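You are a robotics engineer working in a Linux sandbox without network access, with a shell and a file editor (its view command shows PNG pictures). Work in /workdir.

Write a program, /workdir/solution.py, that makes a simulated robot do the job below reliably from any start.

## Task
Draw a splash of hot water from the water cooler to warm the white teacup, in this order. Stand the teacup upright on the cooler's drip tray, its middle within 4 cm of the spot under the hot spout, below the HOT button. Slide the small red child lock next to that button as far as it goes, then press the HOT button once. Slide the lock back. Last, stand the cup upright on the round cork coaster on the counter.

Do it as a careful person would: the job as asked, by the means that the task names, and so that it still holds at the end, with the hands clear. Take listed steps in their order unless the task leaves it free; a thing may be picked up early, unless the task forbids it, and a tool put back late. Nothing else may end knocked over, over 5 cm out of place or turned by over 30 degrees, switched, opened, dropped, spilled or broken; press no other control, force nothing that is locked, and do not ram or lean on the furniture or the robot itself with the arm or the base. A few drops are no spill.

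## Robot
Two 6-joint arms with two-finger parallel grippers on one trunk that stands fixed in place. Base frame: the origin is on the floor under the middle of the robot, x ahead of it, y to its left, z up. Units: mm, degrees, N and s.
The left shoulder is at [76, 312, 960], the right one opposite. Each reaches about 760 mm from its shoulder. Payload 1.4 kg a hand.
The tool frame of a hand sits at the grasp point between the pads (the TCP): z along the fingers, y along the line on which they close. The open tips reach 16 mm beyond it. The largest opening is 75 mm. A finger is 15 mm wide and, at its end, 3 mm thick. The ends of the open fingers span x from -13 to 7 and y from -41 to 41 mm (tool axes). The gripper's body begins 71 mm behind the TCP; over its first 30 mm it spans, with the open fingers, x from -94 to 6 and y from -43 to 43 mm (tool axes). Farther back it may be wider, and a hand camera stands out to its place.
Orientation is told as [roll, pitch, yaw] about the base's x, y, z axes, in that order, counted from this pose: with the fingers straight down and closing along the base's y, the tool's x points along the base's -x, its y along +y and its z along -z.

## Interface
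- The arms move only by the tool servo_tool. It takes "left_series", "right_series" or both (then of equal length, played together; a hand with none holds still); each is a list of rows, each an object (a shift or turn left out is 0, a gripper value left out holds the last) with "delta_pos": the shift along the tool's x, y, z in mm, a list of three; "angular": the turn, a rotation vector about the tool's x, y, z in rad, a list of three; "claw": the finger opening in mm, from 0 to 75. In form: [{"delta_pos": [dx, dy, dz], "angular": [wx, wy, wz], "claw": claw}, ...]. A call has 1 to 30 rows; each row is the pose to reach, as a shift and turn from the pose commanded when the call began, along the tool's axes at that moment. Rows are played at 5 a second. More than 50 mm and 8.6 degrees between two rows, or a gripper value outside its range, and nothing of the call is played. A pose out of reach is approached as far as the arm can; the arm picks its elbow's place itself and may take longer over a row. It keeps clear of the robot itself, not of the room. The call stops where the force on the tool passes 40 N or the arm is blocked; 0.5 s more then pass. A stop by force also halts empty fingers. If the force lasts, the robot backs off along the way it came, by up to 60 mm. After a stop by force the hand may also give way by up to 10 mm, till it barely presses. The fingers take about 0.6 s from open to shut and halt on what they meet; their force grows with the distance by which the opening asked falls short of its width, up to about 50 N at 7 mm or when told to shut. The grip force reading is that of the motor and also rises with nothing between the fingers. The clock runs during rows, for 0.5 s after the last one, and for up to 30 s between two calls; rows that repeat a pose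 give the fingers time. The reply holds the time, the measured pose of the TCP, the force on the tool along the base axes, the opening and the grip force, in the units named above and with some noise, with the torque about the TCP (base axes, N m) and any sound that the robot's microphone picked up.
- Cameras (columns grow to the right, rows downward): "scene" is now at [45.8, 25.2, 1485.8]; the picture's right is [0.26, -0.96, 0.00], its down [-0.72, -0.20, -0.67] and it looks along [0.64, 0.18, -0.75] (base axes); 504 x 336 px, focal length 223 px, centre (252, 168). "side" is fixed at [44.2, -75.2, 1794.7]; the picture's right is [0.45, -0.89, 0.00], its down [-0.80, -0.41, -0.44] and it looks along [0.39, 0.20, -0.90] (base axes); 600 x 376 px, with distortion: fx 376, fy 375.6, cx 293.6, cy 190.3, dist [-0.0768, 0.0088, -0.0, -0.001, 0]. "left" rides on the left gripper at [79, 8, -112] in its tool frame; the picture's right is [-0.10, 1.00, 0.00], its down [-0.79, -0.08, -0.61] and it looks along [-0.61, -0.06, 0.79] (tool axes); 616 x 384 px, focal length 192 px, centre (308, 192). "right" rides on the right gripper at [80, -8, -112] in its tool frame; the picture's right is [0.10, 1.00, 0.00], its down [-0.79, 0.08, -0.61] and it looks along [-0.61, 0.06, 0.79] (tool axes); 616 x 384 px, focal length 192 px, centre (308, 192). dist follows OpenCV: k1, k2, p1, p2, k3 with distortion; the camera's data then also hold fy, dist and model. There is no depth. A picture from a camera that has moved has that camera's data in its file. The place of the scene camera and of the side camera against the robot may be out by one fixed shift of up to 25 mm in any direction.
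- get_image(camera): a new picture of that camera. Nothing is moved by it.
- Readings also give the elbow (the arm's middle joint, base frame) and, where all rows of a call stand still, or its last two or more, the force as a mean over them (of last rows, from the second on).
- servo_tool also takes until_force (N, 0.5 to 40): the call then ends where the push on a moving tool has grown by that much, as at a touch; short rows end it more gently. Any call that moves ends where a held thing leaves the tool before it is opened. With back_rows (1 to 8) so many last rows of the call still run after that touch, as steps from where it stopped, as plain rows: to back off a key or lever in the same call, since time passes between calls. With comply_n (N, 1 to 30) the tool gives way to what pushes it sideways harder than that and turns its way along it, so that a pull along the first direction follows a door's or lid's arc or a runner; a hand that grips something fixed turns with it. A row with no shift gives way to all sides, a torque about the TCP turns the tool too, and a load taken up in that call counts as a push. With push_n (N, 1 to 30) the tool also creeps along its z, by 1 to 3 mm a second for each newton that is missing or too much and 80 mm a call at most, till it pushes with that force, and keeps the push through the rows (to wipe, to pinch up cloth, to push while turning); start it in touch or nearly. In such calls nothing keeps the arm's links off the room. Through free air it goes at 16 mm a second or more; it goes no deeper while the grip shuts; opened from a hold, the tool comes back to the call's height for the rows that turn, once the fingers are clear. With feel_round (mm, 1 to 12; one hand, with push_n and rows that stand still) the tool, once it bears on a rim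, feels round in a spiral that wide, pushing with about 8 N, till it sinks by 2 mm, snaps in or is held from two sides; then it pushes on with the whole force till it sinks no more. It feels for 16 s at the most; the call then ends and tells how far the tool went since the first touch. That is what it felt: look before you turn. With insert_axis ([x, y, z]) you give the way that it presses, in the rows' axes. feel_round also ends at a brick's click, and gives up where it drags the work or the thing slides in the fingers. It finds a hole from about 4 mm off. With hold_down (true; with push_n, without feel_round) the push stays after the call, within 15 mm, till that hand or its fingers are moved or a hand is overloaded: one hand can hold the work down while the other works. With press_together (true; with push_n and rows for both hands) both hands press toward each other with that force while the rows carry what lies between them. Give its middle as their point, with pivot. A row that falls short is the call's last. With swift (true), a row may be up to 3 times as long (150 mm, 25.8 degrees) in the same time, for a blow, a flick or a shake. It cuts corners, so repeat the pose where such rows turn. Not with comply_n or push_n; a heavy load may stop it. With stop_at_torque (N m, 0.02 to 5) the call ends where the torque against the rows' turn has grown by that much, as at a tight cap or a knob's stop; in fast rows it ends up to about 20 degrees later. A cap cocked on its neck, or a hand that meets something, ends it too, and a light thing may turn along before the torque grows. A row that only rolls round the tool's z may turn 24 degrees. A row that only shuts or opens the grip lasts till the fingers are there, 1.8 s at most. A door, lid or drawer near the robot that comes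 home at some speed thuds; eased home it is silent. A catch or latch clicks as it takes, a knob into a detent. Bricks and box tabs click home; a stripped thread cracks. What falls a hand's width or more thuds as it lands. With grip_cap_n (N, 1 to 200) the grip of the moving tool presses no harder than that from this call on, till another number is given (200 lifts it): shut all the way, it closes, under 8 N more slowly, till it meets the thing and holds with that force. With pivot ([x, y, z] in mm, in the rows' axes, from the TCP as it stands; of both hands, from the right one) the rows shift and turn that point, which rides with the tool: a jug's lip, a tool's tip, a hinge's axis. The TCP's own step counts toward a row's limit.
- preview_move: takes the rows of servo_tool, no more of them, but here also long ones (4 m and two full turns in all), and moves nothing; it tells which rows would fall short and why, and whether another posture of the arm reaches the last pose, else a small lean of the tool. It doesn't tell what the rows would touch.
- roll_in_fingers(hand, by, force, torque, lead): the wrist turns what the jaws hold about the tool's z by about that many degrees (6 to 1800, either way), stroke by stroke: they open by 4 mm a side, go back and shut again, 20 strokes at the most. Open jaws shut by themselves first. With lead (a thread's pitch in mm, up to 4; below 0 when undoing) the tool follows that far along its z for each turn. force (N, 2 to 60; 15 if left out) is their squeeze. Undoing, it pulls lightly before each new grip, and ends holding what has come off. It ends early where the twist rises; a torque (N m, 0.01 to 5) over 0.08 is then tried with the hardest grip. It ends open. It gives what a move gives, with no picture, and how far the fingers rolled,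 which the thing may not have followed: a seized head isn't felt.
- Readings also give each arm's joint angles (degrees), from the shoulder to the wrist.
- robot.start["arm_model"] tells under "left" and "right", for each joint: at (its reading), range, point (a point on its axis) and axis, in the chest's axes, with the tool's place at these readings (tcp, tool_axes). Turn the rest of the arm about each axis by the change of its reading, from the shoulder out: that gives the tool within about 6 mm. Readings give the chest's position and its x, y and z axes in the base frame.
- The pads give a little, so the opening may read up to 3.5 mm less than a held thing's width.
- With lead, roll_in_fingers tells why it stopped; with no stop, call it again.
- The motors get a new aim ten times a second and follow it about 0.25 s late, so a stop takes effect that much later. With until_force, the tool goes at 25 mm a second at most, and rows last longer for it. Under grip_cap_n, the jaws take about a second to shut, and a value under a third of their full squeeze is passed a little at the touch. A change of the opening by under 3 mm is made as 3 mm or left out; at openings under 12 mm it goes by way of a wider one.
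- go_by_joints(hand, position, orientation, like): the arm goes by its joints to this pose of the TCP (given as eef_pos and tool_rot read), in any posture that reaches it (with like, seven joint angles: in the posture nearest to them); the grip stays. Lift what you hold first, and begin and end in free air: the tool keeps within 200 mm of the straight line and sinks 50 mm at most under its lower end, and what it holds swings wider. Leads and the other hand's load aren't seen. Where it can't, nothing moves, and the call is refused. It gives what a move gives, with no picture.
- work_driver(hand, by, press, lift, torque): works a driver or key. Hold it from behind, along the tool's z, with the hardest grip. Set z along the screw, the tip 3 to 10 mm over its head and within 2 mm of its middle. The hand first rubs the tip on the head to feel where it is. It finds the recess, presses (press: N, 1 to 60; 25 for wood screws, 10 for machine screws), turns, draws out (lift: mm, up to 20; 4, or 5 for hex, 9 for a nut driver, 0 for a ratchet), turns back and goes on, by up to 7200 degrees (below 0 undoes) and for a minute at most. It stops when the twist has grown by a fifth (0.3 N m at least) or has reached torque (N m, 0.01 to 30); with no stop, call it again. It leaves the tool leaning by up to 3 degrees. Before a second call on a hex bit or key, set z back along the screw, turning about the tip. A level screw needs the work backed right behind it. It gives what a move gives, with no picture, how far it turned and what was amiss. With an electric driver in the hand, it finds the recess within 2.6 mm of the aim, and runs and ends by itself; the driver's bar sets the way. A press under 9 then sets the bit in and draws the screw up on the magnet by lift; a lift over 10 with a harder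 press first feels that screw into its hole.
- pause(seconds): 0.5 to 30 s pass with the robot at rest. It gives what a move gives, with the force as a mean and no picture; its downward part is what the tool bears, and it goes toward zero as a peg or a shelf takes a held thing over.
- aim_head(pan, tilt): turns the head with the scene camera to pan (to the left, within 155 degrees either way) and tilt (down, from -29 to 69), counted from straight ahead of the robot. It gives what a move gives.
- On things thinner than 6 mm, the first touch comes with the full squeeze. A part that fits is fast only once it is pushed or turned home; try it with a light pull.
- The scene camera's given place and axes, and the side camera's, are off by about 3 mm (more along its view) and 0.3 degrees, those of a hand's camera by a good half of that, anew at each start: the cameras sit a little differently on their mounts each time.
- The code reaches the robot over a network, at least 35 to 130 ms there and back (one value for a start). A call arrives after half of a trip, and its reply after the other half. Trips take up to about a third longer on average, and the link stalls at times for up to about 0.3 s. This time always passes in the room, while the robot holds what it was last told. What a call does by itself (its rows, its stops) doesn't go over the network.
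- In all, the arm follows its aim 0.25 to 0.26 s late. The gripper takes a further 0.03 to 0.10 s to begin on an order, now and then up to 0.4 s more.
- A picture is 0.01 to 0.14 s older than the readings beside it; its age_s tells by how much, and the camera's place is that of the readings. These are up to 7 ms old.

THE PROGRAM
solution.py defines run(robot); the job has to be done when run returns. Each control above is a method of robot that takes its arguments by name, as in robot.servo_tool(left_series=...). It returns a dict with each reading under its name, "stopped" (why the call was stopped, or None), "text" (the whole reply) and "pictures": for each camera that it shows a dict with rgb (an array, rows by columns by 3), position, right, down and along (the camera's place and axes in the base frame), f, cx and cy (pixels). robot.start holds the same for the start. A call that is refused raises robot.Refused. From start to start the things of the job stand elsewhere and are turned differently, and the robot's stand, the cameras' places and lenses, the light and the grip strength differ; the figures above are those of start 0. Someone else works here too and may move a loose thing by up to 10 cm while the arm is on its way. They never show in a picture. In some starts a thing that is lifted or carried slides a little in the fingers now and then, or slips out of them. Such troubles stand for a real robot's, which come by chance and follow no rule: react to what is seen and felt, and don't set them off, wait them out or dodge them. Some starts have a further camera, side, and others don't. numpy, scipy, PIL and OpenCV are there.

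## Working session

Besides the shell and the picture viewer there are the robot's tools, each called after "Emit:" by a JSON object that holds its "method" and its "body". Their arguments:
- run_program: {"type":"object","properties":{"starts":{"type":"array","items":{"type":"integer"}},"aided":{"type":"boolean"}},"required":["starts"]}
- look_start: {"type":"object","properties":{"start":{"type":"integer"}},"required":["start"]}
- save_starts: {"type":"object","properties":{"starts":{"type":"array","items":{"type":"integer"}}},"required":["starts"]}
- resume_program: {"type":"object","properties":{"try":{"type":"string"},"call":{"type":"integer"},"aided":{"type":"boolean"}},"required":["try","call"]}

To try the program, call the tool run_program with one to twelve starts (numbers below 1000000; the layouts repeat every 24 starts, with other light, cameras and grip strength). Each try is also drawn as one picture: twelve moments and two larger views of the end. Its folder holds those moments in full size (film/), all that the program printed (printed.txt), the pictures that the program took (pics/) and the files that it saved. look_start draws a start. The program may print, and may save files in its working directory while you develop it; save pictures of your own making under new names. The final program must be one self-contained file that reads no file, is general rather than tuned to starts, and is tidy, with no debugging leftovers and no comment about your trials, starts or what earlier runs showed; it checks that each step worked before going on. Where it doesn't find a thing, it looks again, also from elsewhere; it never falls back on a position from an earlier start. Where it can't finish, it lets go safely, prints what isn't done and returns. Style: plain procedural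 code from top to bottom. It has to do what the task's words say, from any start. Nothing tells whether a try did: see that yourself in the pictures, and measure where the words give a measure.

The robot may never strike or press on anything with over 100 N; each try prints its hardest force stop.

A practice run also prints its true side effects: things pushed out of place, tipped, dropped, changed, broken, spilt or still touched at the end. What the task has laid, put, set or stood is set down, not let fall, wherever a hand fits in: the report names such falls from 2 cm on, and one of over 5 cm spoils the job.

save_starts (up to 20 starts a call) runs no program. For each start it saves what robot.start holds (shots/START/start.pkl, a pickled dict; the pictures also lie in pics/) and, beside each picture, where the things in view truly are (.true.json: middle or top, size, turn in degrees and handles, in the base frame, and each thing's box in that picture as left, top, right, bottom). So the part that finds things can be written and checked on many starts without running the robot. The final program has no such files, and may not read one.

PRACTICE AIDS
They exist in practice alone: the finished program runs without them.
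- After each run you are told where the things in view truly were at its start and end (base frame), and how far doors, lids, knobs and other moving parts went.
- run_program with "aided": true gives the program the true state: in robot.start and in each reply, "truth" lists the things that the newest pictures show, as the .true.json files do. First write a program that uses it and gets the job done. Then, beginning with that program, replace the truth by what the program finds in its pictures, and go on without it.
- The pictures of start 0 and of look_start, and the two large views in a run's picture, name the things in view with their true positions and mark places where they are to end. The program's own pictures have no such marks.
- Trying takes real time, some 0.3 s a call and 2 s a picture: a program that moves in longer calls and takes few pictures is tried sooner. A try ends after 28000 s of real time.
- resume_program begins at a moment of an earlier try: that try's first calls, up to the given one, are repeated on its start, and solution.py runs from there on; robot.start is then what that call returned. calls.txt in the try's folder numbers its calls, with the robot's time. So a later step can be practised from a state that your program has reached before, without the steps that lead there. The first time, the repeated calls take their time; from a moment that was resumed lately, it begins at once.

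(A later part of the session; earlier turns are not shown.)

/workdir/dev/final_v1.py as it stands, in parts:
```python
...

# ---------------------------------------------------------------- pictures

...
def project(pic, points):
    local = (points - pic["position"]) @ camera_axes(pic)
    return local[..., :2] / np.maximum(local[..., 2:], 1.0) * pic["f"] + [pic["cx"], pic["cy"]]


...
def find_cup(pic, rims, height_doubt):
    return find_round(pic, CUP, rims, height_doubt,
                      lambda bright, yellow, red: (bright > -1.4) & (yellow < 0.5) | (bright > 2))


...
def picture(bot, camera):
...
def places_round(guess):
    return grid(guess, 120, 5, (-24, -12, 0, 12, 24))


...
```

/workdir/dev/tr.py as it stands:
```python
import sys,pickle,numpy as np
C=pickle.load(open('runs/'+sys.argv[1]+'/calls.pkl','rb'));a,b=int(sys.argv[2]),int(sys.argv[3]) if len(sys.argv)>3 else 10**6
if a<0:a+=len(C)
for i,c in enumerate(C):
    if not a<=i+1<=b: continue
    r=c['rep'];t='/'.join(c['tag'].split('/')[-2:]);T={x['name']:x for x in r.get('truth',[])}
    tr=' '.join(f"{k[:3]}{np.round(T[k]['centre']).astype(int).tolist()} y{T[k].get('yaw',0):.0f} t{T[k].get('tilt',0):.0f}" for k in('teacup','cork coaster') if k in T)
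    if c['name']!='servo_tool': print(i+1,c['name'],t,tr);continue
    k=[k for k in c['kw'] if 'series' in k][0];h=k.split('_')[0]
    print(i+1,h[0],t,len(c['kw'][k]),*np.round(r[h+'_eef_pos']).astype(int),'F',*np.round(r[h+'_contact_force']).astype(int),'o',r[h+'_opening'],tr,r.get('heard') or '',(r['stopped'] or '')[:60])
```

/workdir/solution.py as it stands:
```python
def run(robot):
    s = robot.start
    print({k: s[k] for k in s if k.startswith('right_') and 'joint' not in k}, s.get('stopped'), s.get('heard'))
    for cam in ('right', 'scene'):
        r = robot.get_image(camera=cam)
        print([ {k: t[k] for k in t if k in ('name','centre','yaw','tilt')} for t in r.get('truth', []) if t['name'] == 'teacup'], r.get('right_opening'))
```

Emit:
{"method": "resume_program", "body": {"try": "026_start1007", "call": 205, "aided": true}}

```text
start 1007: the program ran to its end; ended at 233 s after 2 calls; force stops 0; side effects: teacup is still touched; picture: runs/028_start1007/film.png
truly, at the start (base frame, mm): teacup middle [472.0, 257.0, 941.0], turned -107.0 degrees; tray under the hot spout top [585.0, -180.0, 600.0], turned -90.0 degrees; water cooler child lock middle [512.0, -115.0, 900.0], slid to -0.0 (shut 0.0, open 22.0); water cooler hot button middle [516.0, -180.0, 900.0], slid to -0.0 (shut 0.0, open 3.0); cork coaster middle [559.0, 411.0, 913.0], turned -117.0 degrees; water cooler cold button middle [516.0, -300.0, 900.0], slid to -0.0 (shut 0.0, open 3.0); dishwasher start button middle [316.0, 731.0, 815.0], slid to -0.0 (shut 0.0, open 3.0); water bill envelope middle [510.0, 666.0, 911.0], turned 20.0 degrees; end cabinet drawer middle [518.0, 429.0, 776.0], slid to 0.0 (shut 0.0, open 420.0); power bill envelope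 middle [540.0, 686.0, 914.0], turned -10.0 degrees; dishwasher cancel button middle [316.0, 801.0, 815.0], slid to -0.0 (shut 0.0, open 3.0); empty five-gallon jug middle [690.0, -250.0, 1242.0], turned 0.0 degrees
truly, at the end (base frame, mm): teacup middle [550.0, -185.0, 642.0], turned -180.0 degrees; tray under the hot spout top [585.0, -180.0, 600.0], turned -90.0 degrees; water cooler child lock middle [512.0, -115.0, 900.0], slid to -0.0 (shut 0.0, open 22.0); water cooler hot button middle [516.0, -180.0, 900.0], slid to -0.0 (shut 0.0, open 3.0); cork coaster middle [559.0, 411.0, 913.0], turned -117.0 degrees; water cooler cold button middle [516.0, -300.0, 900.0], slid to -0.0 (shut 0.0, open 3.0); dishwasher start button middle [316.0, 731.0, 815.0], slid to -0.0 (shut 0.0, open 3.0); water bill envelope middle [510.0, 666.0, 911.0], turned 20.0 degrees; water cooler door middle [530.0, -241.0, 289.0], turned to 0.0 degrees (shut 0.0, open 100.0); dishwasher cancel button middle [316.0, 801.0, 815.0], slid to -0.0 (shut 0.0, open 3.0); power bill envelope middle [540.0, 686.0, 914.0], turned -10.0 degrees; end cabinet drawer middle [518.0, 429.0, 776.0], slid to 0.0 (shut 0.0, open 420.0)
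truly, parts that move: water cooler child lock slides from 0 (shut) to 22 (open) mm: -0 at the start, -0 to -0 on the way, -0 at the end; water cooler hot button slides from 0 (shut) to 3 (open) mm: -0 at the start, -0 to -0 on the way, -0 at the end; water cooler cold button slides from 0 (shut) to 3 (open) mm: -0 at the start, -0 to -0 on the way, -0 at the end; dishwasher start button slides from 0 (shut) to 3 (open) mm: -0 at the start, -0 to -0 on the way, -0 at the end; end cabinet drawer slides from 0 (shut) to 420 (open) mm: 0 at the start, 0 to 0 on the way, 0 at the end; dishwasher cancel button slides from 0 (shut) to 3 (open) mm: -0 at the start, -0 to -0 on the way, -0 at the end; water cooler door turns from 0 (shut) to 100 (open) degrees: 0 at the start, 0 to 0 on the way, 0 at the end
{'right_eef_pos': [503.3, -185.8, 649.3], 'right_tool_rot': [-0.8, -49.5, 1.5], 'right_contact_force': [1.6, 1.0, -7.9], 'right_moment': [-0.03, 0.15, 0.03], 'right_opening': 10.9, 'right_grip_force': 57.2, 'right_elbow': [299.2, -221.0, 1086.1]} None None
[{'name': 'teacup', 'centre': [550.0, -185.0, 642.0], 'yaw': -180.0, 'tilt': 3}] None
[{'name': 'teacup', 'centre': [550.0, -185.0, 642.0], 'yaw': -180.0, 'tilt': 3}] None
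```

Emit:
{"method": "resume_program", "body": {"try": "026_start1007", "call": 206, "aided": true}}

```text
start 1007: the program ran to its end; ended at 234 s after 2 calls; force stops 0; side effects: teacup is still touched; picture: runs/029_start1007/film.png
truly, at the start (base frame, mm): teacup middle [472.0, 257.0, 941.0], turned -107.0 degrees; tray under the hot spout top [585.0, -180.0, 600.0], turned -90.0 degrees; water cooler child lock middle [512.0, -115.0, 900.0], slid to -0.0 (shut 0.0, open 22.0); water cooler hot button middle [516.0, -180.0, 900.0], slid to -0.0 (shut 0.0, open 3.0); cork coaster middle [559.0, 411.0, 913.0], turned -117.0 degrees; water cooler cold button middle [516.0, -300.0, 900.0], slid to -0.0 (shut 0.0, open 3.0); dishwasher start button middle [316.0, 731.0, 815.0], slid to -0.0 (shut 0.0, open 3.0); water bill envelope middle [510.0, 666.0, 911.0], turned 20.0 degrees; end cabinet drawer middle [518.0, 429.0, 776.0], slid to 0.0 (shut 0.0, open 420.0); power bill envelope middle [540.0, 686.0, 914.0], turned -10.0 degrees; dishwasher cancel button middle [316.0, 801.0, 815.0], slid to -0.0 (shut 0.0, open 3.0); empty five-gallon jug middle [690.0, -250.0, 1242.0], turned 0.0 degrees
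truly, at the end (base frame, mm): teacup middle [555.0, -184.0, 648.0], turned -180.0 degrees; tray under the hot spout top [585.0, -180.0, 600.0], turned -90.0 degrees; water cooler child lock middle [512.0, -115.0, 900.0], slid to -0.0 (shut 0.0, open 22.0); water cooler hot button middle [516.0, -180.0, 900.0], slid to -0.0 (shut 0.0, open 3.0); cork coaster middle [559.0, 411.0, 913.0], turned -117.0 degrees; water cooler cold button middle [516.0, -300.0, 900.0], slid to -0.0 (shut 0.0, open 3.0); dishwasher start button middle [316.0, 731.0, 815.0], slid to -0.0 (shut 0.0, open 3.0); water bill envelope middle [510.0, 666.0, 911.0], turned 20.0 degrees; water cooler door middle [530.0, -241.0, 289.0], turned to 0.0 degrees (shut 0.0, open 100.0); dishwasher cancel button middle [316.0, 801.0, 815.0], slid to -0.0 (shut 0.0, open 3.0); power bill envelope middle [540.0, 686.0, 914.0], turned -10.0 degrees; end cabinet drawer middle [518.0, 429.0, 776.0], slid to 0.0 (shut 0.0, open 420.0)
truly, parts that move: water cooler child lock slides from 0 (shut) to 22 (open) mm: -0 at the start, -0 to -0 on the way, -0 at the end; water cooler hot button slides from 0 (shut) to 3 (open) mm: -0 at the start, -0 to -0 on the way, -0 at the end; water cooler cold button slides from 0 (shut) to 3 (open) mm: -0 at the start, -0 to -0 on the way, -0 at the end; dishwasher start button slides from 0 (shut) to 3 (open) mm: -0 at the start, -0 to -0 on the way, -0 at the end; end cabinet drawer slides from 0 (shut) to 420 (open) mm: 0 at the start, 0 to 0 on the way, 0 at the end; dishwasher cancel button slides from 0 (shut) to 3 (open) mm: -0 at the start, -0 to -0 on the way, -0 at the end; water cooler door turns from 0 (shut) to 100 (open) degrees: 0 at the start, 0 to 0 on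 the way, 0 at the end
{'right_eef_pos': [507.8, -183.7, 653.9], 'right_tool_rot': [-0.3, -50.8, 1.1], 'right_contact_force': [0.7, 0.1, -6.1], 'right_moment': [-0.01, 0.19, 0.07], 'right_opening': 10.9, 'right_grip_force': 57.2, 'right_elbow': [299.2, -221.0, 1087.1]} None None
[{'name': 'teacup', 'centre': [555.0, -184.0, 648.0], 'yaw': -180.0, 'tilt': 2}] None
[{'name': 'teacup', 'centre': [555.0, -184.0, 648.0], 'yaw': -180.0, 'tilt': 2}] None
```

Emit:
{"method": "resume_program", "body": {"try": "026_start1007", "call": 208, "aided": true}}

```text
start 1007: the program ran to its end; ended at 236 s after 2 calls; force stops 0; side effects: teacup is still touched; picture: runs/030_start1007/film.png
truly, at the start (base frame, mm): teacup middle [472.0, 257.0, 941.0], turned -107.0 degrees; tray under the hot spout top [585.0, -180.0, 600.0], turned -90.0 degrees; water cooler child lock middle [512.0, -115.0, 900.0], slid to -0.0 (shut 0.0, open 22.0); water cooler hot button middle [516.0, -180.0, 900.0], slid to -0.0 (shut 0.0, open 3.0); cork coaster middle [559.0, 411.0, 913.0], turned -117.0 degrees; water cooler cold button middle [516.0, -300.0, 900.0], slid to -0.0 (shut 0.0, open 3.0); dishwasher start button middle [316.0, 731.0, 815.0], slid to -0.0 (shut 0.0, open 3.0); water bill envelope middle [510.0, 666.0, 911.0], turned 20.0 degrees; end cabinet drawer middle [518.0, 429.0, 776.0], slid to 0.0 (shut 0.0, open 420.0); power bill envelope middle [540.0, 686.0, 914.0], turned -10.0 degrees; dishwasher cancel button middle [316.0, 801.0, 815.0], slid to -0.0 (shut 0.0, open 3.0); empty five-gallon jug middle [690.0, -250.0, 1242.0], turned 0.0 degrees
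truly, at the end (base frame, mm): teacup middle [469.0, -181.0, 662.0], turned -180.0 degrees; tray under the hot spout top [585.0, -180.0, 600.0], turned -90.0 degrees; water cooler child lock middle [512.0, -115.0, 900.0], slid to -0.0 (shut 0.0, open 22.0); water cooler hot button middle [516.0, -180.0, 900.0], slid to -0.0 (shut 0.0, open 3.0); cork coaster middle [559.0, 411.0, 913.0], turned -117.0 degrees; water cooler cold button middle [516.0, -300.0, 900.0], slid to -0.0 (shut 0.0, open 3.0); dishwasher start button middle [316.0, 731.0, 815.0], slid to -0.0 (shut 0.0, open 3.0); water bill envelope middle [510.0, 666.0, 911.0], turned 20.0 degrees; dishwasher cancel button middle [316.0, 801.0, 815.0], slid to -0.0 (shut 0.0, open 3.0); power bill envelope middle [540.0, 686.0, 914.0], turned -10.0 degrees; water cooler door middle [530.0, -241.0, 289.0], turned to 0.0 degrees (shut 0.0, open 100.0); end cabinet drawer middle [518.0, 429.0, 776.0], slid to 0.0 (shut 0.0, open 420.0)
truly, parts that move: water cooler child lock slides from 0 (shut) to 22 (open) mm: -0 at the start, -0 to -0 on the way, -0 at the end; water cooler hot button slides from 0 (shut) to 3 (open) mm: -0 at the start, -0 to -0 on the way, -0 at the end; water cooler cold button slides from 0 (shut) to 3 (open) mm: -0 at the start, -0 to -0 on the way, -0 at the end; dishwasher start button slides from 0 (shut) to 3 (open) mm: -0 at the start, -0 to -0 on the way, -0 at the end; end cabinet drawer slides from 0 (shut) to 420 (open) mm: 0 at the start, 0 to 0 on the way, 0 at the end; dishwasher cancel button slides from 0 (shut) to 3 (open) mm: -0 at the start, -0 to -0 on the way, -0 at the end; water cooler door turns from 0 (shut) to 100 (open) degrees: 0 at the start, 0 to 0 on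 the way, 0 at the end
{'right_eef_pos': [421.4, -182.6, 667.1], 'right_tool_rot': [-0.5, -52.1, 1.0], 'right_contact_force': [0.4, -0.3, -7.3], 'right_moment': [-0.05, 0.26, 0.11], 'right_opening': 10.9, 'right_grip_force': 57.2, 'right_elbow': [280.2, -200.0, 1104.1]} None None
[{'name': 'teacup', 'centre': [469.0, -181.0, 662.0], 'yaw': -180.0, 'tilt': 2}] None
[{'name': 'teacup', 'centre': [469.0, -181.0, 662.0], 'yaw': -180.0, 'tilt': 2}] None
```

Emit:
{"method": "resume_program", "body": {"try": "026_start1007", "call": 209, "aided": true}}

```text
start 1007: the program ran to its end; ended at 238 s after 2 calls; force stops 0; side effects: teacup is still touched; picture: runs/031_start1007/film.png
truly, at the start (base frame, mm): teacup middle [472.0, 257.0, 941.0], turned -107.0 degrees; tray under the hot spout top [585.0, -180.0, 600.0], turned -90.0 degrees; water cooler child lock middle [512.0, -115.0, 900.0], slid to -0.0 (shut 0.0, open 22.0); water cooler hot button middle [516.0, -180.0, 900.0], slid to -0.0 (shut 0.0, open 3.0); cork coaster middle [559.0, 411.0, 913.0], turned -117.0 degrees; water cooler cold button middle [516.0, -300.0, 900.0], slid to -0.0 (shut 0.0, open 3.0); dishwasher start button middle [316.0, 731.0, 815.0], slid to -0.0 (shut 0.0, open 3.0); water bill envelope middle [510.0, 666.0, 911.0], turned 20.0 degrees; end cabinet drawer middle [518.0, 429.0, 776.0], slid to 0.0 (shut 0.0, open 420.0); power bill envelope middle [540.0, 686.0, 914.0], turned -10.0 degrees; dishwasher cancel button middle [316.0, 801.0, 815.0], slid to -0.0 (shut 0.0, open 3.0); empty five-gallon jug middle [690.0, -250.0, 1242.0], turned 0.0 degrees
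truly, at the end (base frame, mm): teacup middle [469.0, -181.0, 662.0], turned -180.0 degrees; tray under the hot spout top [585.0, -180.0, 600.0], turned -90.0 degrees; water cooler child lock middle [512.0, -115.0, 900.0], slid to -0.0 (shut 0.0, open 22.0); water cooler hot button middle [516.0, -180.0, 900.0], slid to -0.0 (shut 0.0, open 3.0); cork coaster middle [559.0, 411.0, 913.0], turned -117.0 degrees; water cooler cold button middle [516.0, -300.0, 900.0], slid to -0.0 (shut 0.0, open 3.0); dishwasher start button middle [316.0, 731.0, 815.0], slid to -0.0 (shut 0.0, open 3.0); water bill envelope middle [510.0, 666.0, 911.0], turned 20.0 degrees; dishwasher cancel button middle [316.0, 801.0, 815.0], slid to -0.0 (shut 0.0, open 3.0); power bill envelope middle [540.0, 686.0, 914.0], turned -10.0 degrees; water cooler door middle [530.0, -241.0, 289.0], turned to 0.0 degrees (shut 0.0, open 100.0); end cabinet drawer middle [518.0, 429.0, 776.0], slid to 0.0 (shut 0.0, open 420.0)
truly, parts that move: water cooler child lock slides from 0 (shut) to 22 (open) mm: -0 at the start, -0 to -0 on the way, -0 at the end; water cooler hot button slides from 0 (shut) to 3 (open) mm: -0 at the start, -0 to -0 on the way, -0 at the end; water cooler cold button slides from 0 (shut) to 3 (open) mm: -0 at the start, -0 to -0 on the way, -0 at the end; dishwasher start button slides from 0 (shut) to 3 (open) mm: -0 at the start, -0 to -0 on the way, -0 at the end; end cabinet drawer slides from 0 (shut) to 420 (open) mm: 0 at the start, 0 to 0 on the way, 0 at the end; dishwasher cancel button slides from 0 (shut) to 3 (open) mm: -0 at the start, -0 to -0 on the way, -0 at the end; water cooler door turns from 0 (shut) to 100 (open) degrees: 0 at the start, 0 to 0 on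 the way, 0 at the end
{'right_eef_pos': [421.3, -182.8, 666.8], 'right_tool_rot': [-0.5, -52.1, 1.0], 'right_contact_force': [1.1, -0.3, -4.4], 'right_mean force': [1.23, -0.41, -4.99], 'right_moment': [-0.01, 0.22, 0.09], 'right_opening': 10.9, 'right_grip_force': 56.9, 'right_elbow': [280.1, -200.0, 1103.8]} None None
[{'name': 'teacup', 'centre': [469.0, -181.0, 662.0], 'yaw': -180.0, 'tilt': 2}] None
[{'name': 'teacup', 'centre': [469.0, -181.0, 662.0], 'yaw': -180.0, 'tilt': 2}] None
```

```bash
cd /workdir && cp dev/final_v1.py solution.py && cmp solution.py runs/026_start1007/solution.py && echo restored; python dev/tr.py 017_start116 1 400 | grep -B8 -m1 thud | cut -c1-200
```

```text
restored
52 r take_handle/move 6 395 -252 963 F 2 2 2 o 55.0 tea[454, -267, 941] y171 t0 cor[600, -142, 913] y140 t0  
53 r take_handle/move 1 394 -252 960 F 0 0 3 o 55.0 tea[454, -267, 941] y171 t0 cor[600, -142, 913] y140 t0  
54 r take_handle/move 2 403 -256 948 F -4 0 -2 o 55.0 tea[454, -267, 941] y171 t0 cor[600, -142, 913] y140 t0  
55 r take_handle/move 2 409 -255 954 F -2 0 -1 o 55.0 tea[454, -267, 941] y171 t0 cor[600, -142, 913] y140 t0  
56 r close_on_cup/grip 4 410 -255 956 F 0 1 0 o 11.0 tea[458, -265, 942] y170 t3 cor[600, -142, 913] y140 t0  
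57 r take_handle/move 3 402 -256 964 F 0 0 -5 o 11.0 tea[448, -266, 947] y171 t5 cor[600, -142, 913] y140 t0  
58 r take_handle/move 3 404 -255 975 F 0 -1 -4 o 11.0 tea[451, -265, 959] y170 t4 cor[600, -142, 913] y140 t0  
59 r take_handle/move 1 407 -256 979 F 3 1 -2 o 11.0 tea[454, -265, 963] y170 t3 cor[600, -142, 913] y140 t0  
60 r pass_cooler/move 30 327 -358 1003 F 0 2 0 o 0.0 tea[372, -414, 32] y162 t51 cor[600, -142, 913] y140 t0 thud stopped in row 10 (right hand): the held thing left the tool
```

```bash
cd /workdir && cat > dev/traycheck.py <<'E'
import sys,glob,json,cv2,numpy as np
sys.path.insert(0,'/workdir'); import importlib.util
sp=importlib.util.spec_from_file_location('s','/workdir/dev/final_v1.py');S=importlib.util.module_from_spec(sp);sp.loader.exec_module(S)
from types import SimpleNamespace as N
tiles=[];ends=[]
for run in sorted(glob.glob('runs/'+sys.argv[1])):
    js=sorted(glob.glob(run+'/pics/*.json'))
    metas=[(j,json.load(open(j))) for j in js if 'true' not in j and ('right' in j or 'left' in j) and '/000_' not in j]
    low=[i for i,(j,m) in enumerate(metas) if m['position'][2]<720]
    k=next(b for a,b in zip(low,low[1:]) if b-a>2)   # first low picture after the panel work
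    j,m=metas[k]
    rgb=cv2.imread(j[:-4]+'png')[...,::-1].copy()
    class R:
        def get_image(s,camera): return {'pictures':{camera:dict(m,rgb=rgb)}}
    pic=S.picture(N(robot=R()),'right')
    spot=np.array([286.,-753,662]) if m['position'][1]<-450 else np.array([585.,-230 if m['position'][1]<-215 else -180,662])
    f=S.find_cup(pic,S.places_round(spot),40)
    print(run[-4:],'cup axis - spot',np.round(f.top-spot),'quality',round(f.quality,2))
    t=cv2.rotate(rgb[40:220,170:450,::-1].copy(),cv2.ROTATE_180);cv2.putText(t,run[-4:],(4,16),0,.55,(0,255,255),1);tiles.append(t)
    e=cv2.imread(sorted(glob.glob(run+'/film/*'))[-1]) if False else cv2.imread(run+'/film.png')[400:600,960:1280]
    e=cv2.resize(e,(280,175));cv2.putText(e,run[-4:],(200,16),0,.55,(0,255,255),1);ends.append(e)
while len(tiles)%4: tiles.append(0*tiles[0]);ends.append(0*ends[0])
g=lambda T:np.vstack([np.hstack(T[i:i+4]) for i in range(0,len(T),4)])
cv2.imwrite('view/tray.png',np.vstack([g(tiles),g(ends)]))
E
python dev/traycheck.py '026*'
```

```text
1000 cup axis - spot [-17.  13.  19.] quality 1.52
1001 cup axis - spot [-10.  -6.  -1.] quality 1.45
1002 cup axis - spot [-3. -9. 13.] quality 1.46
1003 cup axis - spot [ -9. -18. -16.] quality 1.55
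1004 cup axis - spot [-18.  -9.  14.] quality 1.57
1005 cup axis - spot [-12. -13.  -9.] quality 1.43
1006 cup axis - spot [-5.  1. 19.] quality 1.37
1007 cup axis - spot [-6. -2. -4.] quality 1.45
1008 cup axis - spot [-15.  -5.   2.] quality 1.5
1009 cup axis - spot [-12.  -6.   5.] quality 1.57
1010 cup axis - spot [-14.   4.  13.] quality 1.65
1011 cup axis - spot [-20. -13. -20.] quality 1.57
```

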